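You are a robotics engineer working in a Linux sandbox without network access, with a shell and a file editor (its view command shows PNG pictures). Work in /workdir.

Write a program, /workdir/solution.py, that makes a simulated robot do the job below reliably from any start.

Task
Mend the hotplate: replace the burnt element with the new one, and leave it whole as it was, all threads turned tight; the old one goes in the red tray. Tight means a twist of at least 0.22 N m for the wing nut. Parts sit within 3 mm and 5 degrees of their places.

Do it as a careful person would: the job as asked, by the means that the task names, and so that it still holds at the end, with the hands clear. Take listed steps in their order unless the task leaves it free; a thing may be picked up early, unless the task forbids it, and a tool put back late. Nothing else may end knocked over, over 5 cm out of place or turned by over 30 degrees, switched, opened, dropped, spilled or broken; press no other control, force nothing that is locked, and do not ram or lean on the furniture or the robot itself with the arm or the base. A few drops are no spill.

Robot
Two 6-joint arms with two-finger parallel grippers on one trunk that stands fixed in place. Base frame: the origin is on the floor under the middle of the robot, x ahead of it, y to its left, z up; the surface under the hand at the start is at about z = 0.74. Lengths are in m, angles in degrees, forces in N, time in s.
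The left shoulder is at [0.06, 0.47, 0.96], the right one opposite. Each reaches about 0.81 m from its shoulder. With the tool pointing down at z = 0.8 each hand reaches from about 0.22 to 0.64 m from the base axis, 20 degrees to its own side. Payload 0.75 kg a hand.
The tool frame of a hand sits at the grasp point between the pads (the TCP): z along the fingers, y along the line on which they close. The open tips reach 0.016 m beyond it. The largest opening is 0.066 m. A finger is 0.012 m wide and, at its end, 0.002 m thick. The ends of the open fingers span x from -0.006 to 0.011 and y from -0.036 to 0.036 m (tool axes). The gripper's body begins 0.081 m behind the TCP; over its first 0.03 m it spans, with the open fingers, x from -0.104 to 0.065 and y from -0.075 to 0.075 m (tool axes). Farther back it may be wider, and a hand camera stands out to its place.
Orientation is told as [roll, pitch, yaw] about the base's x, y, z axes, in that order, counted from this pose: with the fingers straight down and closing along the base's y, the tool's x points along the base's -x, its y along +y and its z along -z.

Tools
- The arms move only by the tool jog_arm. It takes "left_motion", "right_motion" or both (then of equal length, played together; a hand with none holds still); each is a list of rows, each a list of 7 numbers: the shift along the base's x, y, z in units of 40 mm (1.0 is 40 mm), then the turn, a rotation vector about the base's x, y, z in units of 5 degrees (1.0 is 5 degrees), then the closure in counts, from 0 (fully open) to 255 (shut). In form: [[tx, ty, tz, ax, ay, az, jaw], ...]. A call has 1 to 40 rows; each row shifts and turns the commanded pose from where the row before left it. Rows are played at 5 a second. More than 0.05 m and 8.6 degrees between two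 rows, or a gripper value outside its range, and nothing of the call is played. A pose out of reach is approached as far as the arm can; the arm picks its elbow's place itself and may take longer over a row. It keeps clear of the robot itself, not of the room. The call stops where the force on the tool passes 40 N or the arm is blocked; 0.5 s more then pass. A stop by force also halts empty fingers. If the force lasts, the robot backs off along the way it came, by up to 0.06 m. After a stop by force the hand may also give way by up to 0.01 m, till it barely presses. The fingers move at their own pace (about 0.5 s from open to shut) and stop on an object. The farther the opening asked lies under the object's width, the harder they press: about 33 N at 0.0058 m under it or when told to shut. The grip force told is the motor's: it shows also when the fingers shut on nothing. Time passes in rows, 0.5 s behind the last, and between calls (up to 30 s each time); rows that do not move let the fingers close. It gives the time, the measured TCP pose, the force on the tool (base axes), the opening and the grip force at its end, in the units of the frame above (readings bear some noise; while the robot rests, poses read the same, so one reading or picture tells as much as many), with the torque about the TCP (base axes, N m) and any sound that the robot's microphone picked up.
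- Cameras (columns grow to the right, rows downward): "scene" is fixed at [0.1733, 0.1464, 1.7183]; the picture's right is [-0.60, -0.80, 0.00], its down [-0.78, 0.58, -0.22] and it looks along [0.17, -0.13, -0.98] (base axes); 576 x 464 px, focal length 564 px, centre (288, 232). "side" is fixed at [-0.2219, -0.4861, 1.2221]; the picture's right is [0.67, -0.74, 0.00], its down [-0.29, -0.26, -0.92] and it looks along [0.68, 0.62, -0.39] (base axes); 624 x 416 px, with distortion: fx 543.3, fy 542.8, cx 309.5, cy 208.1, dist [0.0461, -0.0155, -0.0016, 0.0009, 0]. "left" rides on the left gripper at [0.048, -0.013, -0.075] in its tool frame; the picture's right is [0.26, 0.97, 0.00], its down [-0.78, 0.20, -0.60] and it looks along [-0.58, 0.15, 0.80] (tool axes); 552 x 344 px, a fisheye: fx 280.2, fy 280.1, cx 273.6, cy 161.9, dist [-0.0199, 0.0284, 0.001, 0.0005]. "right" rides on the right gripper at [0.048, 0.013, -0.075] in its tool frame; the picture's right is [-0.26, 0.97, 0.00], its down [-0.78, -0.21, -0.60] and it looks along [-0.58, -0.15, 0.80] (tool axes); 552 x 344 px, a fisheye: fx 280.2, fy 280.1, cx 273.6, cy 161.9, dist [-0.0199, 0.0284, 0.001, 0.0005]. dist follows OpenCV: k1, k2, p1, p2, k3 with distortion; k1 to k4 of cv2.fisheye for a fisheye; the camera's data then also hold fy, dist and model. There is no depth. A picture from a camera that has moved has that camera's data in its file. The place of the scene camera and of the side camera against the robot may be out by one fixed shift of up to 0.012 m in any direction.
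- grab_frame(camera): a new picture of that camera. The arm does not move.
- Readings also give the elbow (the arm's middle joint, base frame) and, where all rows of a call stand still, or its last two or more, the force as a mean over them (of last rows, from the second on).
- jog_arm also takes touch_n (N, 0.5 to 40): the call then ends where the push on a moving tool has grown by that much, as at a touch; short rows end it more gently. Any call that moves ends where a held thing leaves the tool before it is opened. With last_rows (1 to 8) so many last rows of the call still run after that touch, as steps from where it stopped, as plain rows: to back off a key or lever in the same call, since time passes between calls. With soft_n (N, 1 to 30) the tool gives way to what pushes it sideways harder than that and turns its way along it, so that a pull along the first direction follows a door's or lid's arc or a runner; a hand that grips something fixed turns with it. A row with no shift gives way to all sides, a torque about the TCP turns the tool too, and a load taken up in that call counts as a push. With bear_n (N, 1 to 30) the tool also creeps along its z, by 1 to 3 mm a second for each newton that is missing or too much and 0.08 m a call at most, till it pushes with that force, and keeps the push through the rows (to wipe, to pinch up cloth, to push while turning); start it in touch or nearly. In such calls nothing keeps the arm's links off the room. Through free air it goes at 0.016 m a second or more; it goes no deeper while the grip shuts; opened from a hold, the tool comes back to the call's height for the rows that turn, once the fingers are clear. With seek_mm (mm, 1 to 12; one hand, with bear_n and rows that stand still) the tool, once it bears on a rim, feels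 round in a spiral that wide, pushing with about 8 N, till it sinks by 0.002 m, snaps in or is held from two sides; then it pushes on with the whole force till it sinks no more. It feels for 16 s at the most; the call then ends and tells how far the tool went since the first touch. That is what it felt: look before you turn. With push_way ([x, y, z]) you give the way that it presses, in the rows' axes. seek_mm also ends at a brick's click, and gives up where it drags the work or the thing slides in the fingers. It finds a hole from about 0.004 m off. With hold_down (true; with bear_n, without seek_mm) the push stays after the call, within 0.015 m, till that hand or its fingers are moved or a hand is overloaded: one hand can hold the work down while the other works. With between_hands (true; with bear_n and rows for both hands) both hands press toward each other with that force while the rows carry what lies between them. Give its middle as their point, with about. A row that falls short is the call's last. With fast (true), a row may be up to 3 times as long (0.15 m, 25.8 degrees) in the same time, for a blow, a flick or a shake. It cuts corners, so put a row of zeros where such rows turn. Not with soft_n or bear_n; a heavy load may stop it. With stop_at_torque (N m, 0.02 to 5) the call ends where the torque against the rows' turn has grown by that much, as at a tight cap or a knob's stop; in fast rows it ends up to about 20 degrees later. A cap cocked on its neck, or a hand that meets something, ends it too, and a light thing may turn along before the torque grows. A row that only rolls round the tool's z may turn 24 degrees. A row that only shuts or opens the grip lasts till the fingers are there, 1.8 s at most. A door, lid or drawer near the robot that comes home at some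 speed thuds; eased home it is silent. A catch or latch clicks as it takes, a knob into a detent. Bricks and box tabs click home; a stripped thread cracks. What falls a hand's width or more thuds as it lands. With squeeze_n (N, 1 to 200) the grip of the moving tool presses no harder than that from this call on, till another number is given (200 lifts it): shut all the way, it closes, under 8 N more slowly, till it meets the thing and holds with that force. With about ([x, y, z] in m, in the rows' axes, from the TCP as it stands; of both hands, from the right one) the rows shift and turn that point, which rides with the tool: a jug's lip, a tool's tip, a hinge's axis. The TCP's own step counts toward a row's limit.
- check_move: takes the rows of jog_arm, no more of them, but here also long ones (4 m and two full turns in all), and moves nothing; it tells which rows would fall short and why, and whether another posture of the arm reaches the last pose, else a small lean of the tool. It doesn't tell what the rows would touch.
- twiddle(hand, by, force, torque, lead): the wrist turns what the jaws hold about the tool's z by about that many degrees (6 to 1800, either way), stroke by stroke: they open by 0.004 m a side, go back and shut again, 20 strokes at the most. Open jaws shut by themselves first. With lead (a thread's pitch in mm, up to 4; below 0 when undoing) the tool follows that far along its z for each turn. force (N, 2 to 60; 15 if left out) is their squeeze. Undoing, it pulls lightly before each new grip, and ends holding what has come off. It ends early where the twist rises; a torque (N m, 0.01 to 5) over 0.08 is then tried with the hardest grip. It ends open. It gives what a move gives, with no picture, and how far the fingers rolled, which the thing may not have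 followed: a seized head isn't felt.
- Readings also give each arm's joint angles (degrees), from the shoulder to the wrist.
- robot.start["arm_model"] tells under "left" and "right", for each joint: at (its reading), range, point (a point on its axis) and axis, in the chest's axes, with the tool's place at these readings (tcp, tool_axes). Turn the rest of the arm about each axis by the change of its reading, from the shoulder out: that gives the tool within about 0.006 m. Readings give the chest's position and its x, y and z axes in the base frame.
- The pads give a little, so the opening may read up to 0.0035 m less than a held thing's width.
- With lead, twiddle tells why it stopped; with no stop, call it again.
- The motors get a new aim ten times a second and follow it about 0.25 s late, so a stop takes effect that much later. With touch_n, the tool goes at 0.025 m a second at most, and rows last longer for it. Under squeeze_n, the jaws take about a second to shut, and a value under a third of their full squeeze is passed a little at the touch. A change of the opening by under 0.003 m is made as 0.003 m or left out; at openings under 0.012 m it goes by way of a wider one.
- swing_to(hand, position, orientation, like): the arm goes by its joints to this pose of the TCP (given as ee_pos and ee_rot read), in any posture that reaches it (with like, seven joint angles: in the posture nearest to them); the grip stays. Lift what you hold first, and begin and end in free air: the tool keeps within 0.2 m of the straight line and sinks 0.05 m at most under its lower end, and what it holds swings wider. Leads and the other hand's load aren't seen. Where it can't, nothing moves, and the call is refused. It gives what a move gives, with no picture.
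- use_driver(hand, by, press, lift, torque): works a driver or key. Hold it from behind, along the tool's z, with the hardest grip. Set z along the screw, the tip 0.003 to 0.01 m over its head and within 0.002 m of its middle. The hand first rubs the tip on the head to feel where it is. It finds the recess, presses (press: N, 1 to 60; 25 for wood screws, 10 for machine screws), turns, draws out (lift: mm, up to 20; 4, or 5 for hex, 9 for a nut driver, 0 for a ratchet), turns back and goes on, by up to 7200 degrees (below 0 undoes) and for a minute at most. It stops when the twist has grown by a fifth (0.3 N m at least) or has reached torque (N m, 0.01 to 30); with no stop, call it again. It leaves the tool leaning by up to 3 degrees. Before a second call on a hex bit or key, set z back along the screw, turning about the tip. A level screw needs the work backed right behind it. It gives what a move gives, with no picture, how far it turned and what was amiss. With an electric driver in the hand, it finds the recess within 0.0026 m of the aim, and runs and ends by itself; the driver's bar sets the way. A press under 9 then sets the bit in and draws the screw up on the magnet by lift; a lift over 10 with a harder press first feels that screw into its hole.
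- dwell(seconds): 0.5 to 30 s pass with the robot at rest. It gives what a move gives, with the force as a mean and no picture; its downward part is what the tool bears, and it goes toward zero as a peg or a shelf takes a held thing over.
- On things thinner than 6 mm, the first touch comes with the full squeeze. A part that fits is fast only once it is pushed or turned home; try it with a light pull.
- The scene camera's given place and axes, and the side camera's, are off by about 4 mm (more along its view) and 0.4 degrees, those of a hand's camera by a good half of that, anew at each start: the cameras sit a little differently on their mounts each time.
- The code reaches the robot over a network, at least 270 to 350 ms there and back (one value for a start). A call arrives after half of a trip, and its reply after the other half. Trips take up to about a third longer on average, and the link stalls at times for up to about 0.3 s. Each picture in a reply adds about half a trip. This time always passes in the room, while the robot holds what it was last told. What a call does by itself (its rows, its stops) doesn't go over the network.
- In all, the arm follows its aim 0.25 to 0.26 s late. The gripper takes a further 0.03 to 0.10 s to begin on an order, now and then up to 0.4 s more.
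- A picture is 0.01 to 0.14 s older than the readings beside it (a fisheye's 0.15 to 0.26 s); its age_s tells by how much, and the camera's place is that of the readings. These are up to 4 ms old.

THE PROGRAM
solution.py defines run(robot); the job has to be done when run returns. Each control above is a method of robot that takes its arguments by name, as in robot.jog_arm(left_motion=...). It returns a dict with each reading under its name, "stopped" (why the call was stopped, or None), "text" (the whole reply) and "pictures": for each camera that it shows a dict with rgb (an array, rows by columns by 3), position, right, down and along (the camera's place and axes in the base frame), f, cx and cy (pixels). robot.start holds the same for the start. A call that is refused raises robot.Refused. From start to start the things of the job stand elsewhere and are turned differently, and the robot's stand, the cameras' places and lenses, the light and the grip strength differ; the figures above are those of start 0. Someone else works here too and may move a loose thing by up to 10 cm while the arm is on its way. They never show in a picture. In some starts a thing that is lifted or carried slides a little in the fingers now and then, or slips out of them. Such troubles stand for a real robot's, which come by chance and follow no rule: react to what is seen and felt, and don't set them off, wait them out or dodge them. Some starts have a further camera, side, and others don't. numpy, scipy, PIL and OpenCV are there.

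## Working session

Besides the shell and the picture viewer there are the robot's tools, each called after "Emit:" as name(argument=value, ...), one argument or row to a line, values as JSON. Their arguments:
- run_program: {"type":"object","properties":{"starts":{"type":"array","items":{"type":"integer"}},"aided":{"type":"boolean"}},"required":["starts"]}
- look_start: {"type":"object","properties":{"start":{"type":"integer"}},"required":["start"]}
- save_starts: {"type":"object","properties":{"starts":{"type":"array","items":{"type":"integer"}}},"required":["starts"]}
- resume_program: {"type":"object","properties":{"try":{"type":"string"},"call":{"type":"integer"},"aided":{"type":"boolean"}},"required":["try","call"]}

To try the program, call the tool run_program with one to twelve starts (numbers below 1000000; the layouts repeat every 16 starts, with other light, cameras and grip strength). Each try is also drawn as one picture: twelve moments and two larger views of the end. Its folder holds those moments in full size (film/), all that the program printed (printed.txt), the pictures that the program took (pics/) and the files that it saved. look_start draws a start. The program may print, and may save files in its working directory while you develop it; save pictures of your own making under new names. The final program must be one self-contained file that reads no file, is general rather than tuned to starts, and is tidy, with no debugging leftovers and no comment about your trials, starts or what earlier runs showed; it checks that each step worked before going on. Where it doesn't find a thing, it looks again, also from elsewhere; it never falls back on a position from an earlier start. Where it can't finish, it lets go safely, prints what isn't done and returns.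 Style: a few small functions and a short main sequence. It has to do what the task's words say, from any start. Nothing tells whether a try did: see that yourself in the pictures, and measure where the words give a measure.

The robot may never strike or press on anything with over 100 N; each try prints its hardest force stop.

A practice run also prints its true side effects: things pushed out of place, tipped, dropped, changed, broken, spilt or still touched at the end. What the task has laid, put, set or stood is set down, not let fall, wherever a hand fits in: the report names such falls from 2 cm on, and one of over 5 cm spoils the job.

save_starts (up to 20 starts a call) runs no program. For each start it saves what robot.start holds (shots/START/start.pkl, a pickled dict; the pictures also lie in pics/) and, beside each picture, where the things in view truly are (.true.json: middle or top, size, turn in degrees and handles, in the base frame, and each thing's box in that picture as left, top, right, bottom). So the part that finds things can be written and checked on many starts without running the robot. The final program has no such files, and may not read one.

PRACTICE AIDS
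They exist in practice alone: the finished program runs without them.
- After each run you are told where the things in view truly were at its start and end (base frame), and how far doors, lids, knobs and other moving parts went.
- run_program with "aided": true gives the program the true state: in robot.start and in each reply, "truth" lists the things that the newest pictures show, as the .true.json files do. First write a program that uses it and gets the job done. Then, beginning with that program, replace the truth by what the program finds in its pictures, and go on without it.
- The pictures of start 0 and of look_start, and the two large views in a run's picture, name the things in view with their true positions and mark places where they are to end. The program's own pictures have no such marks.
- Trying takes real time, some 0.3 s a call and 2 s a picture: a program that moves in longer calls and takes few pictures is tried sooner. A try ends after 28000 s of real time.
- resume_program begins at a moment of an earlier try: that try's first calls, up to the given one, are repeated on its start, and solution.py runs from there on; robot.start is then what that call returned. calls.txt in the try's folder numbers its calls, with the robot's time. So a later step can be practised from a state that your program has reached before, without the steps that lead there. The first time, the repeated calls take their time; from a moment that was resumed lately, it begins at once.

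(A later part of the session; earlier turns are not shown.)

Emit:
run_program(
  starts=[500,501,502,503,504,505,506,507,508,509,510,511],
)

```text
start 500: the program ran to its end; ended at 1477 s after 781 calls; force stops 0; side effects: none; picture: runs/035_start500/film.png
truly, at the start (base frame, m): new element middle [0.389, -0.09, 0.774], turned -90.0 degrees; plate cover middle [0.39, 0.13, 0.808], turned -90.0 degrees; wing nut middle [0.39, 0.198, 0.806], turned -90.0 degrees; wing nut middle [0.39, 0.062, 0.806], turned -90.0 degrees; burnt element middle [0.359, 0.13, 0.788], turned -90.0 degrees; hot tray top [0.37, -0.237, 0.756], turned -90.0 degrees; hotplate middle [0.37, 0.13, 0.783], turned -90.0 degrees; red tray middle [0.37, -0.237, 0.767], turned -90.0 degrees; repair board middle [0.35, 0.13, 0.754], turned -90.0 degrees; hotplate leaflet middle [0.67, 0.124, 0.873], turned -93.0 degrees
truly, at the end (base frame, m): new element middle [0.36, 0.129, 0.788], turned -90.0 degrees; plate cover middle [0.391, 0.13, 0.808], turned -90.0 degrees; wing nut middle [0.39, 0.198, 0.806], turned -116.0 degrees; wing nut middle [0.39, 0.062, 0.806], turned -133.0 degrees; burnt element middle [0.37, -0.235, 0.768], turned -90.0 degrees; hot tray top [0.37, -0.237, 0.756], turned -90.0 degrees; red tray middle [0.37, -0.237, 0.767], turned -90.0 degrees; hotplate middle [0.37, 0.13, 0.783], turned -90.0 degrees; repair board middle [0.35, 0.13, 0.754], turned -90.0 degrees

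start 501: the program ran to its end; ended at 1566 s after 808 calls; force stops 0; side effects: none; picture: runs/035_start501/film.png
truly, at the start (base frame, m): new element middle [0.333, -0.061, 0.764], turned -7.0 degrees; plate cover middle [0.44, 0.13, 0.808], turned -90.0 degrees; wing nut middle [0.44, 0.198, 0.806], turned -90.0 degrees; wing nut middle [0.44, 0.062, 0.806], turned -90.0 degrees; burnt element middle [0.409, 0.13, 0.788], turned -90.0 degrees; hot tray top [0.42, -0.237, 0.756], turned -90.0 degrees; hotplate middle [0.42, 0.13, 0.783], turned -90.0 degrees; repair board middle [0.4, 0.13, 0.754], turned -90.0 degrees; red tray middle [0.42, -0.237, 0.767], turned -90.0 degrees; hotplate leaflet middle [0.721, 0.074, 0.873], turned -84.0 degrees
truly, at the end (base frame, m): new element middle [0.409, 0.13, 0.788], turned -90.0 degrees; plate cover middle [0.441, 0.13, 0.808], turned -90.0 degrees; wing nut middle [0.44, 0.198, 0.806], turned -123.0 degrees; wing nut middle [0.44, 0.062, 0.806], turned -112.0 degrees; burnt element middle [0.421, -0.236, 0.768], turned -90.0 degrees; hot tray top [0.421, -0.237, 0.756], turned -90.0 degrees; red tray middle [0.421, -0.237, 0.767], turned -90.0 degrees; hotplate middle [0.42, 0.13, 0.783], turned -90.0 degrees; repair board middle [0.4, 0.13, 0.754], turned -90.0 degrees

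start 502: the program ran to its end; ended at 1555 s after 832 calls; force stops 0; side effects: none; picture: runs/035_start502/film.png
truly, at the start (base frame, m): new element middle [0.471, -0.05, 0.771], turned 104.0 degrees; plate cover middle [0.44, 0.13, 0.808], turned -90.0 degrees; wing nut middle [0.44, 0.198, 0.806], turned -90.0 degrees; wing nut middle [0.44, 0.062, 0.806], turned -90.0 degrees; burnt element middle [0.409, 0.13, 0.788], turned -90.0 degrees; hot tray top [0.42, -0.237, 0.756], turned -90.0 degrees; red tray middle [0.42, -0.237, 0.767], turned -90.0 degrees; hotplate middle [0.42, 0.13, 0.783], turned -90.0 degrees; repair board middle [0.4, 0.13, 0.754], turned -90.0 degrees; hotplate leaflet middle [0.711, 0.135, 0.873], turned -87.0 degrees
truly, at the end (base frame, m): new element middle [0.408, 0.131, 0.788], turned -90.0 degrees; plate cover middle [0.44, 0.131, 0.808], turned -90.0 degrees; wing nut middle [0.44, 0.199, 0.806], turned -136.0 degrees; wing nut middle [0.439, 0.063, 0.806], turned -146.0 degrees; burnt element middle [0.422, -0.235, 0.768], turned -90.0 degrees; hot tray top [0.42, -0.237, 0.756], turned -90.0 degrees; red tray middle [0.42, -0.237, 0.767], turned -90.0 degrees; hotplate middle [0.419, 0.131, 0.783], turned -90.0 degrees; repair board middle [0.4, 0.13, 0.754], turned -90.0 degrees

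start 503: the program ran to its end; ended at 1418 s after 766 calls; force stops 0; side effects: none; picture: runs/035_start503/film.png
truly, at the start (base frame, m): new element middle [0.387, -0.053, 0.771], turned -78.0 degrees; plate cover middle [0.39, 0.13, 0.808], turned -90.0 degrees; wing nut middle [0.39, 0.198, 0.806], turned -90.0 degrees; wing nut middle [0.39, 0.062, 0.806], turned -90.0 degrees; burnt element middle [0.359, 0.13, 0.788], turned -90.0 degrees; hot tray top [0.37, -0.237, 0.756], turned -90.0 degrees; red tray middle [0.37, -0.237, 0.767], turned -90.0 degrees; hotplate middle [0.37, 0.13, 0.783], turned -90.0 degrees; repair board middle [0.35, 0.13, 0.754], turned -90.0 degrees; hotplate leaflet middle [0.647, 0.114, 0.873], turned -96.0 degrees
truly, at the end (base frame, m): new element middle [0.358, 0.131, 0.788], turned -90.0 degrees; plate cover middle [0.39, 0.132, 0.808], turned -90.0 degrees; wing nut middle [0.389, 0.2, 0.806], turned -130.0 degrees; wing nut middle [0.389, 0.064, 0.806], turned -127.0 degrees; burnt element middle [0.374, -0.232, 0.768], turned 90.0 degrees; hot tray top [0.37, -0.237, 0.756], turned -90.0 degrees; red tray middle [0.37, -0.237, 0.767], turned -90.0 degrees; hotplate middle [0.369, 0.132, 0.783], turned -90.0 degrees; repair board middle [0.35, 0.13, 0.754], turned -90.0 degrees

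start 504: the program ran to its end; ended at 1555 s after 867 calls; force stops 0; side effects: none; picture: runs/035_start504/film.png
truly, at the start (base frame, m): new element middle [0.496, 0.011, 0.77], turned -86.0 degrees; plate cover middle [0.49, 0.18, 0.808], turned -90.0 degrees; wing nut middle [0.49, 0.248, 0.806], turned -90.0 degrees; wing nut middle [0.49, 0.112, 0.806], turned -90.0 degrees; burnt element middle [0.459, 0.18, 0.788], turned -90.0 degrees; hot tray top [0.47, -0.187, 0.756], turned -90.0 degrees; hotplate middle [0.47, 0.18, 0.783], turned -90.0 degrees; repair board middle [0.45, 0.18, 0.754], turned -90.0 degrees; red tray middle [0.47, -0.187, 0.767], turned -90.0 degrees
truly, at the end (base frame, m): new element middle [0.459, 0.18, 0.788], turned -90.0 degrees; plate cover middle [0.489, 0.179, 0.808], turned -90.0 degrees; wing nut middle [0.489, 0.248, 0.806], turned 72.0 degrees; wing nut middle [0.489, 0.112, 0.806], turned -129.0 degrees; burnt element middle [0.47, -0.187, 0.768], turned -90.0 degrees; hot tray top [0.47, -0.187, 0.756], turned -90.0 degrees; repair board middle [0.45, 0.18, 0.754], turned -90.0 degrees; hotplate middle [0.469, 0.18, 0.783], turned -90.0 degrees; red tray middle [0.47, -0.187, 0.767], turned -90.0 degrees
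Trouble: the left camera does not see the cover.

start 505: the program ran to its end; ended at 1484 s after 803 calls; force stops 0; side effects: none; picture: runs/035_start505/film.png
truly, at the start (base frame, m): new element middle [0.439, -0.14, 0.774], turned -90.0 degrees; plate cover middle [0.44, 0.08, 0.808], turned -90.0 degrees; wing nut middle [0.44, 0.148, 0.806], turned -90.0 degrees; wing nut middle [0.44, 0.012, 0.806], turned -90.0 degrees; burnt element middle [0.409, 0.08, 0.788], turned -90.0 degrees; hot tray top [0.42, -0.287, 0.756], turned -90.0 degrees; red tray middle [0.42, -0.287, 0.767], turned -90.0 degrees; hotplate middle [0.42, 0.08, 0.783], turned -90.0 degrees; repair board middle [0.4, 0.08, 0.754], turned -90.0 degrees; hotplate leaflet middle [0.72, 0.038, 0.873], turned -81.0 degrees
truly, at the end (base frame, m): new element middle [0.41, 0.08, 0.788], turned -90.0 degrees; plate cover middle [0.441, 0.08, 0.808], turned -90.0 degrees; wing nut middle [0.44, 0.148, 0.806], turned -113.0 degrees; wing nut middle [0.44, 0.012, 0.806], turned -2.0 degrees; burnt element middle [0.421, -0.288, 0.768], turned -90.0 degrees; hot tray top [0.42, -0.287, 0.756], turned -90.0 degrees; red tray middle [0.42, -0.287, 0.767], turned -90.0 degrees; hotplate middle [0.42, 0.08, 0.783], turned -90.0 degrees; repair board middle [0.4, 0.08, 0.754], turned -90.0 degrees
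Trouble: the cover slipped out of the fingers.

start 506: the program ran to its end; ended at 1660 s after 843 calls; force stops 0; side effects: none; picture: runs/035_start506/film.png
truly, at the start (base frame, m): new element middle [0.353, -0.092, 0.77], turned -77.0 degrees; plate cover middle [0.44, 0.08, 0.808], turned -90.0 degrees; wing nut middle [0.44, 0.148, 0.806], turned -90.0 degrees; wing nut middle [0.44, 0.012, 0.806], turned -90.0 degrees; burnt element middle [0.409, 0.08, 0.788], turned -90.0 degrees; hot tray top [0.42, -0.287, 0.756], turned -90.0 degrees; red tray middle [0.42, -0.287, 0.767], turned -90.0 degrees; hotplate middle [0.42, 0.08, 0.783], turned -90.0 degrees; repair board middle [0.4, 0.08, 0.754], turned -90.0 degrees; hotplate leaflet middle [0.688, -0.023, 0.873], turned -89.0 degrees
truly, at the end (base frame, m): new element middle [0.409, 0.08, 0.788], turned -89.0 degrees; plate cover middle [0.439, 0.082, 0.808], turned -89.0 degrees; wing nut middle [0.438, 0.149, 0.806], turned 44.0 degrees; wing nut middle [0.44, 0.013, 0.806], turned -124.0 degrees; burnt element middle [0.421, -0.287, 0.768], turned -90.0 degrees; hot tray top [0.42, -0.287, 0.756], turned -90.0 degrees; red tray middle [0.42, -0.287, 0.767], turned -90.0 degrees; hotplate middle [0.419, 0.081, 0.783], turned -89.0 degrees; repair board middle [0.4, 0.08, 0.754], turned -90.0 degrees
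Trouble: the burnt element slipped out of the fingers.

start 507: the program ran to its end; ended at 1421 s after 734 calls; force stops 0; side effects: none; picture: runs/035_start507/film.png
truly, at the start (base frame, m): new element middle [0.389, -0.19, 0.774], turned -90.0 degrees; plate cover middle [0.39, 0.03, 0.808], turned -90.0 degrees; wing nut middle [0.39, 0.098, 0.806], turned -90.0 degrees; wing nut middle [0.39, -0.038, 0.806], turned -90.0 degrees; burnt element middle [0.359, 0.03, 0.788], turned -90.0 degrees; hot tray top [0.37, -0.337, 0.756], turned -90.0 degrees; hotplate middle [0.37, 0.03, 0.783], turned -90.0 degrees; repair board middle [0.35, 0.03, 0.754], turned -90.0 degrees; red tray middle [0.37, -0.337, 0.767], turned -90.0 degrees; hotplate leaflet middle [0.662, -0.021, 0.873], turned -93.0 degrees
truly, at the end (base frame, m): new element middle [0.359, 0.031, 0.788], turned -90.0 degrees; plate cover middle [0.391, 0.032, 0.808], turned -90.0 degrees; wing nut middle [0.39, 0.099, 0.806], turned -130.0 degrees; wing nut middle [0.391, -0.037, 0.806], turned -85.0 degrees; burnt element middle [0.373, -0.336, 0.768], turned -90.0 degrees; hot tray top [0.37, -0.336, 0.756], turned -90.0 degrees; red tray middle [0.37, -0.336, 0.767], turned -90.0 degrees; green tray middle [0.58, 0.692, 0.76], turned -90.0 degrees

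start 508: the program ran to its end; ended at 1677 s after 874 calls; force stops 0; side effects: none; picture: runs/035_start508/film.png
truly, at the start (base frame, m): new element middle [0.498, -0.012, 0.774], turned 175.0 degrees; plate cover middle [0.49, 0.18, 0.808], turned -90.0 degrees; wing nut middle [0.49, 0.248, 0.806], turned -90.0 degrees; wing nut middle [0.49, 0.112, 0.806], turned -90.0 degrees; burnt element middle [0.459, 0.18, 0.788], turned -90.0 degrees; hot tray top [0.47, -0.187, 0.756], turned -90.0 degrees; hotplate middle [0.47, 0.18, 0.783], turned -90.0 degrees; repair board middle [0.45, 0.18, 0.754], turned -90.0 degrees; red tray middle [0.47, -0.187, 0.767], turned -90.0 degrees; hotplate leaflet middle [0.747, 0.098, 0.873], turned -89.0 degrees
truly, at the end (base frame, m): new element middle [0.46, 0.18, 0.788], turned -90.0 degrees; plate cover middle [0.492, 0.179, 0.808], turned -90.0 degrees; wing nut middle [0.492, 0.247, 0.806], turned -148.0 degrees; wing nut middle [0.491, 0.111, 0.806], turned 11.0 degrees; burnt element middle [0.472, -0.186, 0.768], turned -90.0 degrees; hot tray top [0.471, -0.187, 0.756], turned -90.0 degrees; repair board middle [0.451, 0.18, 0.754], turned -90.0 degrees; hotplate middle [0.471, 0.179, 0.783], turned -90.0 degrees; red tray middle [0.471, -0.187, 0.767], turned -90.0 degrees
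Trouble: the new element slipped out of the fingers.

start 509: the program ran to its end; ended at 1516 s after 793 calls; force stops 0; side effects: none; picture: runs/035_start509/film.png
truly, at the start (base frame, m): new element middle [0.389, -0.14, 0.774], turned -90.0 degrees; plate cover middle [0.39, 0.08, 0.808], turned -90.0 degrees; wing nut middle [0.39, 0.148, 0.806], turned -90.0 degrees; wing nut middle [0.39, 0.012, 0.806], turned -90.0 degrees; burnt element middle [0.359, 0.08, 0.788], turned -90.0 degrees; hot tray top [0.37, -0.287, 0.756], turned -90.0 degrees; hotplate middle [0.37, 0.08, 0.783], turned -90.0 degrees; repair board middle [0.35, 0.08, 0.754], turned -90.0 degrees; red tray middle [0.37, -0.287, 0.767], turned -90.0 degrees; hotplate leaflet middle [0.669, 0.06, 0.873], turned -94.0 degrees
truly, at the end (base frame, m): new element middle [0.358, 0.082, 0.788], turned -90.0 degrees; plate cover middle [0.388, 0.082, 0.808], turned -90.0 degrees; wing nut middle [0.389, 0.15, 0.806], turned -133.0 degrees; wing nut middle [0.389, 0.014, 0.806], turned -112.0 degrees; burnt element middle [0.372, -0.286, 0.768], turned -90.0 degrees; hot tray top [0.37, -0.286, 0.756], turned -90.0 degrees; red tray middle [0.37, -0.286, 0.767], turned -90.0 degrees; hotplate middle [0.369, 0.082, 0.783], turned -90.0 degrees; repair board middle [0.35, 0.081, 0.754], turned -90.0 degrees

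start 510: the program ran to its end; ended at 1390 s after 741 calls; force stops 0; side effects: none; picture: runs/035_start510/film.png
truly, at the start (base frame, m): new element middle [0.439, 0.01, 0.774], turned -90.0 degrees; plate cover middle [0.44, 0.23, 0.808], turned -90.0 degrees; wing nut middle [0.44, 0.298, 0.806], turned -90.0 degrees; wing nut middle [0.44, 0.162, 0.806], turned -90.0 degrees; burnt element middle [0.409, 0.23, 0.788], turned -90.0 degrees; hot tray top [0.42, -0.137, 0.756], turned -90.0 degrees; hotplate middle [0.42, 0.23, 0.783], turned -90.0 degrees; repair board middle [0.4, 0.23, 0.754], turned -90.0 degrees; red tray middle [0.42, -0.137, 0.767], turned -90.0 degrees; hotplate leaflet middle [0.73, 0.207, 0.873], turned -80.0 degrees
truly, at the end (base frame, m): new element middle [0.407, 0.232, 0.788], turned -90.0 degrees; plate cover middle [0.437, 0.231, 0.808], turned -90.0 degrees; wing nut middle [0.438, 0.3, 0.806], turned -136.0 degrees; wing nut middle [0.437, 0.164, 0.806], turned -130.0 degrees; burnt element middle [0.42, -0.135, 0.768], turned 90.0 degrees; hot tray top [0.42, -0.136, 0.756], turned -90.0 degrees; hotplate middle [0.418, 0.232, 0.783], turned -90.0 degrees; repair board middle [0.4, 0.231, 0.754], turned -90.0 degrees; red tray middle [0.42, -0.136, 0.767], turned -90.0 degrees

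start 511: the program ran to its end; ended at 1769 s after 938 calls; force stops 0; side effects: none; picture: runs/035_start511/film.png
truly, at the start (base frame, m): new element middle [0.342, -0.097, 0.772], turned -94.0 degrees; plate cover middle [0.44, 0.13, 0.808], turned -90.0 degrees; wing nut middle [0.44, 0.198, 0.806], turned -90.0 degrees; wing nut middle [0.44, 0.062, 0.806], turned -90.0 degrees; burnt element middle [0.409, 0.13, 0.788], turned -90.0 degrees; hot tray top [0.42, -0.237, 0.756], turned -90.0 degrees; hotplate middle [0.42, 0.13, 0.783], turned -90.0 degrees; repair board middle [0.4, 0.13, 0.754], turned -90.0 degrees; red tray middle [0.42, -0.237, 0.767], turned -90.0 degrees; hotplate leaflet middle [0.697, 0.055, 0.873], turned -89.0 degrees
truly, at the end (base frame, m): new element middle [0.407, 0.132, 0.788], turned -90.0 degrees; plate cover middle [0.438, 0.132, 0.808], turned -90.0 degrees; wing nut middle [0.438, 0.2, 0.806], turned -135.0 degrees; wing nut middle [0.438, 0.064, 0.806], turned -148.0 degrees; burnt element middle [0.422, -0.235, 0.768], turned -90.0 degrees; hot tray top [0.42, -0.237, 0.756], turned -90.0 degrees; red tray middle [0.42, -0.237, 0.767], turned -90.0 degrees; hotplate middle [0.418, 0.132, 0.783], turned -90.0 degrees; repair board middle [0.4, 0.13, 0.754], turned -90.0 degrees
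Trouble: the new element slipped out of the fingers.
Trouble: the left wing nut has moved.
Trouble: the left wing nut has moved.
Trouble: the left wing nut has moved.
Trouble: the left wing nut has moved.
```

```bash
cd /workdir && md5sum solution.py && for s in 500 501 502 503 504 505 506 507 508 509 510 511; do echo "== $s"; cat runs/035_start$s/printed.txt; done; echo; sed -n 1,40p dev/mont.py; echo ------; sed -n 1,60p dev/around.py; ls runs/035_start511 runs/035_start511/film
```

```text
e92308be35cff071233d9995e7328ccb  solution.py
== 500
== 501
== 502
== 503
== 504
Trouble: the left camera does not see the cover.
== 505
Trouble: the cover slipped out of the fingers.
== 506
Trouble: the burnt element slipped out of the fingers.
== 507
== 508
Trouble: the new element slipped out of the fingers.
== 509
== 510
== 511
Trouble: the new element slipped out of the fingers.
Trouble: the left wing nut has moved.
Trouble: the left wing nut has moved.
Trouble: the left wing nut has moved.
Trouble: the left wing nut has moved.

import sys, cv2, numpy as np, os
# usage: mont.py out cols scale files...
out,cols,sc=sys.argv[1],int(sys.argv[2]),float(sys.argv[3])
ims=[]
for f in sys.argv[4:]:
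    a=cv2.imread(f); a=cv2.resize(a,None,fx=sc,fy=sc,interpolation=cv2.INTER_CUBIC if sc>1 else cv2.INTER_AREA)
    cv2.putText(a,os.path.basename(f)[:-4],(4,14),0,0.5,(0,255,255),1); ims.append(a)
H=max(a.shape[0] for a in ims); W=max(a.shape[1] for a in ims)
rows=(len(ims)+cols-1)//cols
m=np.zeros((rows*H,cols*W,3),np.uint8)
for i,a in enumerate(ims): m[i//cols*H:i//cols*H+a.shape[0],i%cols*W:i%cols*W+a.shape[1]]=a
cv2.imwrite(out,m)
------
import sys,glob,os,subprocess
# around.py out RUNDIR:N ... : the three hand pictures before scene picture N, and that picture
fs=[]
for a in sys.argv[2:]:
    d,n=a.split(':'); al=sorted(glob.glob(f'runs/{d}/pics/*.png'),key=lambda f:int(os.path.basename(f).split('_')[0]))
    i=al.index(f'runs/{d}/pics/{n}_scene.png'); fs+=al[i-3:i+1]
subprocess.run(['python3','dev/mont.py',sys.argv[1],'4','0.55',*fs])
runs/035_start511:
calls.txt
film
film.png
pics
printed.txt
solution.py

runs/035_start511/film:
00_0s.png
01_42s.png
02_119s.png
03_194s.png
04_301s.png
05_466s.png
06_710s.png
07_866s.png
08_1066s.png
09_1179s.png
10_1614s.png
11_1769s.png
```

```bash
cd /workdir && grep -n "has moved" -B25 -A12 solution.py | sed -n 1,200p
```

```text
1218-    places = np.vstack([spots @ pose((0, 0, 8 * MM * np.sin(np.radians(abs(lean)))), (0, lean, 0)) for lean in leans])
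1219-    stance = raised(inv(nut.handle) @ nut.place, BOARD_TOP) if nut.toppled else None
1220-    leg = best_leg(bench, nut, places, ((leans[:, None] / 9) ** 2 + unhandy).ravel(), False, stance)
1221-    return leg and leg._replace(last=False)
1222-
1223-
1224-def plan(bench, thing, goals, onto=None, dislike=0.0):
1225-    """The next leg of a thing's way to one of the goals, or None if there is no way."""
1226-    places, stance = (onto.place @ goals, thing.lying) if onto else (goals, None)
1227-    leg = None if thing.toppled else best_leg(bench, thing, places, dislike, onto is bench.base, stance)
1228-    return righting_leg(bench, thing) if thing in bench.nuts and not leg else leg
1229-
1230-
1231-def take(bench, hand, thing, grip):
1232-    """Grips a thing and lifts it clear; returns whether it lay, and then hangs in the fingers, as planned."""
1233-    planned = thing.handle
1234-    hand.grip(grip.width + SPARE)
1235-    bench.travel(hand, thing.handle @ grip.tool @ at(z=-40 * MM))
1236-    bench.look(hand, thing)
1237-    if not near(thing.handle, planned, 15 * MM, 12):
1238-        return False
1239-    hand.go(thing.handle @ grip.tool @ at(z=-7 * MM), pace=0.008)
1240-    with suppress(Trouble):  # the fingers may shade it now; their opening will tell whether it is there
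1241-        bench.look(hand, thing)
1242-    if not near(thing.handle @ grip.tool, hand.place, 16 * MM, 12):
1243:        raise Trouble(f'the {thing.name} has moved')
1244-    hand.settle(raised(thing.handle @ grip.tool, 2.5 * MM * thing.toppled), 0.7 * MM)
1245-    if thing.toppled:
1246-        hand.force(raised(hand.place, -8 * MM), 4, wrist=False, step=2 * MM)
1247-        hand.ease()
1248-    if abs(hand.grip(0) - grip.width) > 3 * MM:
1249-        raise Trouble(f'the fingers missed the {thing.name}')
1250-    was_on, thing.lifted_from = thing.on, thing.place
1251-    thing.set(thing.place, hand)
1252-    hand.load, hand.hold = thing, grip._replace(tool=inv(thing.local))
1253-    if was_on is bench.base and hand.force(raised(hand.place, thing.depth), thing.effort) > 3 * MM:
1254-        hand.ease()
1255-        hand.let_go(was_on)
```

```bash
cd /workdir && python3 dev/mont.py tmp/end35.png 4 0.6 $(for s in 500 501 502 503 504 505 506 507 508 509 510 511; do f=$(ls runs/035_start$s/film/11_*.png); cp $f tmp/e$s.png; echo tmp/e$s.png; done) && grep -n "" runs/035_start511/calls.txt | sed -n 1,5p; ls runs/035_start511/pics | grep png | wc -l; ls runs/035_start511/pics | grep scene.png | sort -n | tr '\n' ' '; sed -n 1255,1537p solution.py
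```

```text
1:1 1.8 s jog_arm
2:2 4.3 s jog_arm
3:3 6.2 s jog_arm
4:4 8.5 s jog_arm
5:5 9.6 s swing_to
178
000_scene.png 012_scene.png 441_scene.png 652_scene.png 666_scene.png 681_scene.png 695_scene.png 1003_scene.png         hand.let_go(was_on)
        raise Trouble(f'the {thing.name} does not come off')
    hand.go(hand.arm.at_height(hand.place, hand.place[2, 3] + 15 * MM), pace=0.006)
    bench.look(hand, thing)
    return hand.slide() < 5


def press_on(bench, hand, place):
    """Feels the load onto its pins or studs and presses it down till it is at place."""
    thing = hand.load
    for x, y, yaw in FEELS:
        goal = at(x * MM, y * MM) @ place @ inv(thing.local) @ at(yaw=yaw)
        hand.settle(raised(goal, thing.depth + 2.5 * MM))
        entered = hand.force(raised(goal, thing.depth - 4 * MM), 9, wrist=False, step=2 * MM) < 1.5 * MM
        if entered:
            goal[:2, 3] = hand.place[:2, 3]
            hand.force(raised(goal, -3 * MM), thing.effort)
        hand.ease()
        bench.look(hand, thing)
        if entered and thing.place[2, 3] < place[2, 3] + 3 * MM:
            return
        hand.go(raised(place, thing.depth + 7 * MM) @ inv(thing.local), pace=0.006)
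        bench.look(hand, thing, bench.base)
    raise Trouble(f'the {thing.name} does not go onto its seat')


def put(bench, hand, place, onto):
    """Sets the load down at a place, or presses it onto its seat there; returns False if it slid on the way."""
    thing, seat, slide = hand.load, onto is bench.base, hand.slide()

    def tool(height=0.0):
        return raised(place, height) @ inv(thing.local)

    bench.travel(hand, hand.arm.at_height(tool(), tool(seat * thing.depth + 24 * MM)[2, 3]))
    bench.look(hand, thing, onto)
    if hand.slide() > slide + 5:
        return False
    hand.go(tool(seat * thing.depth + 7 * MM), pace=0.006)
    bench.look(hand, thing)
    if seat:
        press_on(bench, hand, place)
    else:
        hand.settle(tool(5 * MM), 1.5 * MM)
        hand.force(tool(-5 * MM), 5)
        hand.ease()
    hand.let_go(None)
    bench.record(thing, place)
    hand.grip(hand.hold.width + SPARE)
    hand.go(hand.arm.at_height(hand.place, hand.place[2, 3] + 35 * MM), pace=0.008)
    bench.look(hand, thing)
    return True


def move(bench, thing, goals, onto=None, dislike=0.0):
    """Brings a thing to one of the goals, which are poses on another thing or in the base frame."""
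    def next_leg():
        leg = plan(bench, thing, goals, onto, dislike)
        if not leg:
            raise Trouble(f'no hand can bring the {thing.name} to its place')
        return leg

    for _ in range(9):
        leg, looked = next_leg(), []
        while not bench.holder(thing) and leg.hand not in looked:
            looked.append(leg.hand)
            if thing is bench.cover and onto is bench.base:
                bench.inspect(leg.hand, onto)
            if not near(leg.hand.place, thing.handle @ leg.grip.tool, 0.05, 180):
                bench.inspect(leg.hand, thing)
                leg = next_leg()
        if not bench.holder(thing) and not take(bench, leg.hand, thing, leg.grip):
            continue
        if put(bench, leg.hand, leg.place, onto if leg.last else None) and leg.last:
            return
    raise Trouble(f'the {thing.name} does not get to its place')


def set_aside(bench, thing):
    """Lays a thing well within the board, but away from its middle, where the hands pass things to each other."""
    spots, unhandy = free_spots(bench, thing, thing.lying, thing.period)
    x, y, _ = carry_each(spots, thing.shape.middle[None])[:, 0].T
    off_centre = np.maximum(np.abs(x - bench.board.place[0, 3] + 0.035) - 0.04, 0)
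    move(bench, thing, spots, dislike=2 * unhandy + 30 * off_centre + 60 * np.maximum(0, 0.26 - np.abs(y)))


# ---------------------------------------------------------------- turning nuts

HUB_WIDTH, WINGS_CLEAR = 14.5 * MM, 52 * MM
TIGHT = 0.45  # N m over the wrist's own friction


def around(hand, nut, roll=0.0):
    """The tool pose with the finger tips beside a nut's hub; the tips lie a little off the tool's axis."""
    return hand.arm.facing(carry(nut.place, (0, 0, 10.8 * MM)), PAD) @ at(yaw=-roll) @ at(-1.5 * MM)


def on_hub(hand):
    return abs(hand['grip_width'] - HUB_WIDTH) < 3 * MM


def reach_for(bench, nut):
    """Brings the nearer hand down around a nut on its stud."""
    hand = min(bench.hands, key=lambda hand: np.linalg.norm(hand.arm.shoulder - nut.place[:3, 3]))
    if not near(hand.place, around(hand, nut), 0.06, 90):
        bench.inspect(hand, nut)
    hand.grip(WINGS_CLEAR)
    bench.travel(hand, around(hand, nut) @ at(z=-35 * MM))
    bench.look(hand, nut)
    hand.go(around(hand, nut), pace=0.008)
    return hand


def half_turn(bench, hand, nut, sense, pace=22, **options):
    """Grips a nut's hub across its wings and turns it up (1) or down (-1); returns whether that was stopped."""
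    bench.look(hand, nut)
    if nut.on is not bench.base:
        raise Trouble(f'the {nut.name} is not on its stud')
    across = yaw_of(nut.place) + 90 - yaw_of(around(hand, nut) @ DOWN)
    start = wrap(across + 45 * sense, 180) - 45 * sense
    angle = 90 * sense - start
    hand.play(hand.rolls(start), rest=0)
    hand.settle(around(hand, nut, start), 0.8 * MM)
    settled = hand.place
    hand.grip(0)
    if not on_hub(hand) or (inv(settled) @ hand.place)[0, 3] > 2 * MM:  # the round hub has pushed the tips off
        raise Trouble(f'the fingers missed the {nut.name}')
    rise = PITCH * angle / 360
    starting = sense < 0 and nut.local[2, 3] > THREAD_TOP - 1.5 * PITCH
    if hand.play(hand.rolls(angle, pace, rise - 3 * MM * starting), **options):
        return True
    hand.drags.append(abs(hand['moment'][2]))
    nut.local = nut.local @ at(z=min(rise, THREAD_TOP - nut.local[2, 3]), yaw=angle)
    hand.play([WINGS_CLEAR, None, *hand.rolls(-90 * sense)])
    return False


def unscrew(bench, nut):
    """Turns a nut up to the end of its thread, and half a turn more."""
    hand, off_thread = reach_for(bench, nut), False
    for _ in range(22):
        loose = nut.local[2, 3] > COVER_TOP + 2 * MM
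        if half_turn(bench, hand, nut, 1, **({'stop_at_torque': 0.25} if loose else {})):
            hand.grip(WINGS_CLEAR)
            if nut.local[2, 3] < THREAD_TOP - PITCH:
                raise Trouble(f'the {nut.name} does not turn')
            return
        if off_thread:
            return
        off_thread = nut.local[2, 3] > THREAD_TOP - 0.1 * MM


def tighten(hand):
    """Turns on in small steps till the twist is there; returns whether it got there."""
    for _ in range(22):
        if hand.play(hand.rolls(-3)) or not on_hub(hand):
            break
        if hand['moment'][2] > TIGHT + max(0.1, np.median(hand.drags)):
            return True
    return False


def screw_down(bench, nut):
    hand = reach_for(bench, nut)
    for _ in range(24):
        if half_turn(bench, hand, nut, -1, 22 if nut.local[2, 3] > COVER_TOP + 2.2 * MM else 8, stop_at_torque=0.2):
            break
    tight = on_hub(hand) and tighten(hand)
    nut.local = nut.local @ at(yaw=yaw_of(hand.place @ DOWN) + 90 - yaw_of(nut.place))
    hand.grip(WINGS_CLEAR)
    hand.go(around(hand, nut) @ at(z=-25 * MM), pace=0.008)
    bench.look(hand, nut)
    if not tight or nut.on is not bench.base or nut.local[2, 3] > COVER_TOP + 2 * MM:
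        raise Trouble(f'the {nut.name} is not tight on the cover')


# ---------------------------------------------------------------- the job

def take_off(bench, part):
    if part in bench.nuts and part.on is bench.base:
        unscrew(bench, part)
    if not bench.lies_free(part):
        set_aside(bench, part)


def in_the_tray(element):
    return np.array([at(0, 0, 4 * MM - BOARD_TOP, yaw) @ at(31 * MM) @ element.lying for yaw in (0, 180)])


def take_out(bench, element):
    """Straight to the tray if the way is easy; else aside, till the other element has made room."""
    leg = plan(bench, element, in_the_tray(element), bench.tray)
    (discard if leg and leg.cost < 13 else take_off)(bench, element)


def discard(bench, element):
    if not bench.in_tray(element):
        move(bench, element, in_the_tray(element), bench.tray)
    if not bench.in_tray(element):
        raise Trouble(f'the {element.name} does not lie in the tray')


def check_on(bench, element):
    bench.survey(element)
    discard(bench, element)


def put_in(bench, part):
    move(bench, part, part.seat[None], bench.base)
    if part.on is not bench.base or not near(part.local, part.seat, 2.8 * MM, 3):
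        raise Trouble(f'the {part.name} does not sit right')


def screw_on(bench, nut):
    if nut.on is not bench.base:
        start = raised(nut.seat, THREAD_TOP - COVER_TOP)
        move(bench, nut, np.array([start @ at(yaw=yaw) for yaw in range(0, 180, 15)]), bench.base)
    screw_down(bench, nut)


def back_off(bench):
    """Opens the hands that hold nothing and lifts them off the work."""
    for hand in bench.hands:
        if not near(hand.place, hand.home, 0.05, 20):
            if not hand.load:
                hand.grip(max(WINGS_CLEAR, float(hand['grip_width'])))
            hand.go(hand.arm.at_height(hand.place, hand.place[2, 3] + 30 * MM), pace=0.008)


def attempt(bench, step, thing, tries=8):
    """Does a step; after trouble it takes a fresh look at the bench and tries again."""
    for number in range(tries):
        try:
            if number or bench.new.place is None:
                back_off(bench)
                bench.survey(thing if number else None, closely=number % 3 == 2)
            if number in (2, 5) and bench.holder(thing):
                set_aside(bench, thing)
            step(bench, thing)
            return True
        except Trouble as trouble:
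            print(f'Trouble: {trouble}.')
    return False


def put_back(bench, hand):
    """Lowers the load, by feel alone, where it was taken from."""
    tool = hand.load.lifted_from @ hand.hold.tool
    with suppress(Trouble):
        bench.travel(hand, hand.arm.at_height(tool, tool[2, 3] + 0.1))
        hand.force(raised(hand.place, tool[2, 3] - 5 * MM - hand.place[2, 3]), 5)
        hand.ease()
        hand.let_go(None)


def finish(bench):
    """Sets down whatever is still held and takes the hands clear."""
    for hand in bench.hands:
        if hand.load:
            attempt(bench, set_aside, hand.load, 2)
        if hand.load:
            put_back(bench, hand)
    for _ in range(3):
        try:
            back_off(bench)
            return bench.park(*bench.hands)
        except Trouble as trouble:
            print(f'Trouble: {trouble}.')


def job(bench):
    return [*((take_off, part) for part in (*bench.nuts, bench.cover)),
            (take_out, bench.burnt), (put_in, bench.new), (discard, bench.burnt), (put_in, bench.cover),
            *((screw_on, nut) for nut in bench.nuts), (check_on, bench.burnt)]


def run(robot):
    bench = Bench(robot)
    steps = job(bench)
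    while steps and attempt(bench, *steps[0]):
        steps.pop(0)
    finish(bench)
    for step, thing in steps:
        print(f'Not done: {step.__name__.replace("_", " ")} the {thing.name}.')
```

View /workdir/tmp/end35.png

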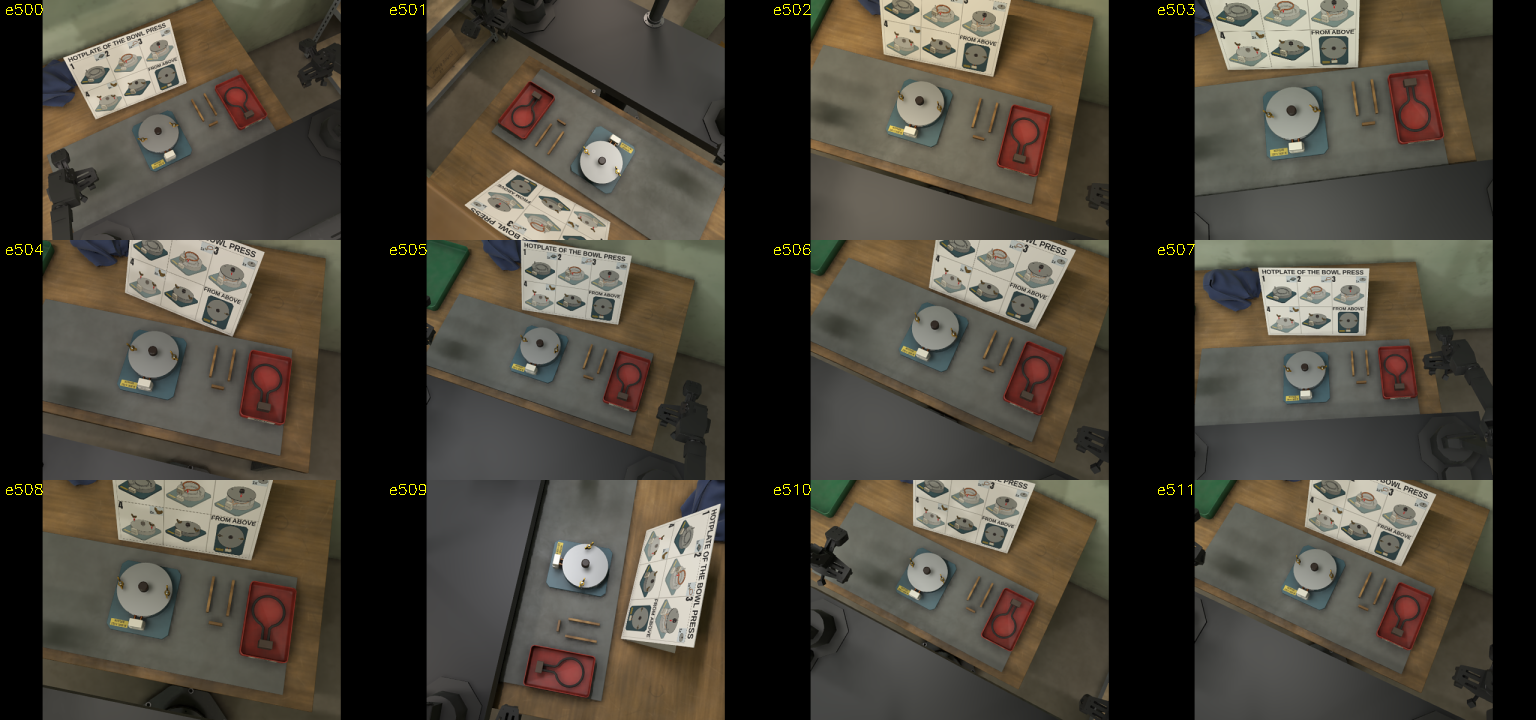

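```bash
cd /workdir && python3 dev/around.py tmp/tr511.png 035_start511:652 035_start511:666 035_start511:681 035_start511:695 && ls runs/035_start511/pics | grep png | sort -n | awk -F_ '$1>625 && $1<730' | tr '\n' ' '; echo; grep -n "def near" -A8 solution.py; grep -n "def look" -A45 solution.py; grep -n "    def go" -A30 solution.py; grep -n "    def settle" -A25 solution.py
```

```text
637_left.png 640_left.png 643_left.png 646_left.png 648_left.png 652_scene.png 655_left.png 657_left.png 660_left.png 662_left.png 666_scene.png 667_side.png 669_left.png 672_left.png 675_left.png 677_left.png 681_scene.png 684_left.png 686_left.png 689_left.png 691_left.png 695_scene.png 698_left.png 700_left.png 703_left.png 705_left.png 712_left.png 715_left.png 717_left.png 
66:def near(one, other, distance, angle):
67-    twist = gap(one, other)
68-    return np.linalg.norm(twist[:3]) < distance and np.linalg.norm(twist[3:]) < angle
69-
70-
71-def nudged(place, twist):
72-    result = pose(turn=twist[3:]) @ place
73-    result[:3, 3] = place[:3, 3] + twist[:3]
74-    return result
973:    def look_alikes(self, part):
974-        """The pieces of other things that could be taken for a part."""
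975-        for other in self.things(part):
976-            for corners, paint in zip(other.shape.pieces, other.shape.paint):
977-                if other.shape is part.shape or part.shape is NUT and tuple(paint) in (PAINT['label'], PAINT['wood']):
978-                    yield carry(other.place, corners)
979-
980-    def spotted(self, thing, view, camera):
981-        """Poses to try for a thing anywhere in a picture, each with how far off it may be."""
982-        if not thing.grips:
983-            for place in search(view, camera, thing.shape, thing.lying, thing.period, WITHIN_REACH):
984-                yield place, STANDING
985-            return
986-        ground, board = Relief(self.things(thing)), carry(self.board.place, BOARD.pieces[0])[:, :2]
987-        area = board.min(axis=0) - 0.04, board.max(axis=0) + 0.03
988-        if thing in self.nuts and thing.on is not self.base:
989-            yield from ((self.base.place @ thing.seat @ at(z=4 * MM, yaw=yaw), ON_SEAT) for yaw in range(0, 180, 30))
990-        for stance in thing.stances:
991-            period = thing.period if stance is thing.lying else 360
992-            for place in search(view, camera, thing.shape, stance, period, area):
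993-                if thing.place is not None and abs(wrap(yaw_of(place) - yaw_of(thing.place))) > thing.period / 2:
994-                    place = place @ at(yaw=180)
995-                higher = ground.drawn_up(thing.shape, place, inv(camera)[:3, 3])
996-                for guess in [place] + [higher] * (not near(higher, place, 12 * MM, 1)):
997-                    yield ground.rested(thing.shape, guess), LYING
998-
999-    def find(self, thing, view, camera, blockers=(), sure=0.55):
1000-        """Looks for a thing that no hand holds; returns whether it was found. Elsewhere, it has to fit surely."""
1001-        def fits(guesses, picture):
1002-            return (Fit(picture, [(thing.shape, camera @ place)], others, camera @ place, spread, reaches)
1003-                    for place, spread in guesses for reaches in (NARROW, WIDE))
1004-
1005-        others = [*blockers, *seen_by(camera, [other for other in self.things(thing) if other.on is not thing])]
1006-        found = best_fit(fits(self.expected(thing), view))
1007-        if thing is not self.board and (not found or found.share < (0.58 if thing.on is self.base else 0.7)):
1008-            rest = view.without(carry(camera, corners) for corners in self.look_alikes(thing))
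1009-            elsewhere = best_fit(fits(self.spotted(thing, rest, camera), rest), 0.9)
1010-            if elsewhere.merit > max(sure, found.merit + 0.08 if found else 0):
1011-                found = elsewhere
1012-        if not found or found.merit < 0.42 and thing is not self.board:
1013-            return False
1014-        seen = found.motion @ found.pivot
1015-        self.record(thing, inv(camera) @ seen, MM + 0.01 * np.linalg.norm(seen[:3, 3]))
1016-        return True
1017-
1018-    def record(self, thing, place, doubt=0.0):
--
1061:    def look(self, hand, thing=None, onto=None):
1062-        """Takes a picture from a hand, to see where the hand is and then where the thing is.
1063-
1064-        The cover hides the hotplate, so a hand that deals with it keeps to what it has seen of the hotplate before.
1065-        """
1066-        view = hand.picture()
1067-        blind = thing is self.cover and thing.on is not self.base and hand.located
1068-        astray = None if blind else self.orient(hand, view)
1069-        if not hand.located or astray and astray is onto:
1070-            raise Trouble(f'the {hand.side} camera does not see the {self.landmark(hand.place[:3, 3]).name}')
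1071-        if thing and thing is hand.load:
1072-            self.find_in_hand(hand, view)
1073-        elif thing and not self.find(thing, view, hand.camera, hand.fingers()):
1074-            raise Trouble(f'the {hand.side} camera does not see the {thing.name}')
1075-
1076-    def sights(self):
1077-        """Pictures of the bench: from the fixed cameras with the arms out of the way, and then from the hands."""
1078-        self.park(*self.hands)
1079-        for name in self.cameras:
1080-            view = View(self.robot.grab_frame(camera=name)['pictures'][name])
1081-            yield view, inv(view.told), []
1082-        for hand in self.hands:
1083-            for x, share in [] if hand.load else [(0.38, 0.4), (0.38, 0.8), (0.36, 0.0)]:
1084-                point = np.array([x, share * hand.arm.shoulder[1], BOARD_TOP + 0.05])
1085-                self.travel(hand, hand.arm.facing(point, self.vantage()))
1086-                view = hand.picture()
1087-                if self.base.place is not None and self.tray.place is not None:
1088-                    self.orient(hand, view)
1089-                yield view, hand.camera, hand.fingers()
1090-
1091-    def survey(self, wanted, closely=False):
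1092-        """Finds the things on the bench anew, and looks on till it has the wanted one and all that is unknown.
1093-
1094-        With closely, a wanted thing that lies about counts as found only when a hand's camera has seen it.
1095-        """
1096-        missing = [self.base, self.tray, self.board]
1097-        missing += [part for part in self.parts if part.on is None or part is wanted and not self.holder(part)]
1098-        needed = [thing for thing in missing if thing in (self.base, wanted) or thing.place is None]
1099-        for hand in self.hands:
1100-            hand.located = hand.located and bool(hand.load)
1101-        for view, camera, fingers in self.sights():
1102-            for thing in list(missing):
1103-                ready = thing in (self.base, self.tray) or self.base not in missing and self.tray.place is not None
1104-                too_far = closely and thing is wanted and thing.on is None and not fingers
1105-                if ready and not too_far and self.find(thing, view, camera, fingers, 0.55 if thing in needed else 0.68):
1106-                    missing.remove(thing)
799:    def go(self, *goals, pace=0.03):
800-        """Moves along straight lines through true poses."""
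801-        readings = [self.reading] + [self.reading_for(goal) for goal in goals]
802-        ways = np.clip(np.diff([self.arm.solve(reading) for reading in readings], axis=0) / 0.3, -1, 1)
803-        commands = [self.command] + [self.aim(*pair) for pair in zip(readings[1:], ways)]
804-        stopped = self.play([row for ends in zip(commands, commands[1:]) for row in self.arm.line(*ends, pace)])
805-        if stopped:
806-            raise Trouble(f'the {self.side} hand was held up: {stopped}')
807-
808-    def turns_for(self, miss, wrist):
809-        """The turns of the joints that make up for a miss; without the wrist, for its shift alone."""
810-        slope = self.arm.slope(self.reading)
811-        if wrist:
812-            return np.linalg.solve(slope, miss)
813-        return np.append(np.linalg.solve(slope[:3, :3], miss[:3]), np.zeros(3))
814-
815-    def turn_joints(self, turns, way, push=0.0):
816-        """Turns the joints a little, and adds what it takes to push upward with so many newtons."""
817-        slope = self.arm.slope(self.reading)
818-        command = self.aim(nudged(self.reading, slope @ turns), way)
819-        command = nudged(command, slope @ (np.degrees(slope[2] * push) / STIFFNESS))
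820-        return self.play(self.arm.line(self.command, command, 8 * MM))
821-
822-    def settle(self, goal, within=0.5 * MM, tries=15):
823-        """Brings the tool to a nearby goal. The wrist sticks and slips, so the last bit is left to the big joints."""
824-        for attempt in range(tries):
825-            miss, slack = gap(goal, self.place), within * (1 + attempt / 7)
826-            aligned = np.linalg.norm(miss[3:]) < min(1300 * slack, 2)
827-            if aligned and np.linalg.norm(miss[:3] * (1, 1, 0.4)) < slack:
828-                return
829-            turns, before = self.turns_for(miss, not aligned), self.arm.solve(self.reading)
822:    def settle(self, goal, within=0.5 * MM, tries=15):
823-        """Brings the tool to a nearby goal. The wrist sticks and slips, so the last bit is left to the big joints."""
824-        for attempt in range(tries):
825-            miss, slack = gap(goal, self.place), within * (1 + attempt / 7)
826-            aligned = np.linalg.norm(miss[3:]) < min(1300 * slack, 2)
827-            if aligned and np.linalg.norm(miss[:3] * (1, 1, 0.4)) < slack:
828-                return
829-            turns, before = self.turns_for(miss, not aligned), self.arm.solve(self.reading)
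830-            if aligned and abs(miss[2]) < slack and abs(turns[1]) < 0.15:
831-                turns[:3] = np.insert(np.linalg.solve(self.arm.slope(self.reading)[:2, [0, 2]], miss[:2]), 1, 0)
832-            way = np.sign(turns) * (np.abs(turns) > 0.025)
833-            if self.turn_joints(turns, way):
834-                break
835-            short = turns - wrap(self.arm.solve(self.reading) - before)
836-            self.bias = np.clip(self.bias + 0.7 * np.abs(way) * np.clip(short, -0.4, 0.4), -1, 1)
837-        if not near(goal, self.place, 4 * MM, 3):
838-            self.in_step = False
839-            raise Trouble(f'the {self.side} hand does not get to its place')
840-
841-    def force(self, goal, limit, wrist=True, step=3 * MM):
842-        """Pushes or pulls the tool straight up or down to goal, ever harder up to limit; returns what is left."""
843-        effort, left = 0.0, (goal - self.place)[2, 3]
844-        sign = np.sign(left)
845-        most = limit + (13 if sign > 0 else 4)  # the joints' friction reads as force, too
846-        while left * sign > 0.5 * MM and effort < 1.5 * limit + 6 and -sign * self['contact_force'][2] < most:
847-            turns = self.turns_for(gap(raised(goal, sign * step - left), self.place), wrist)
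```

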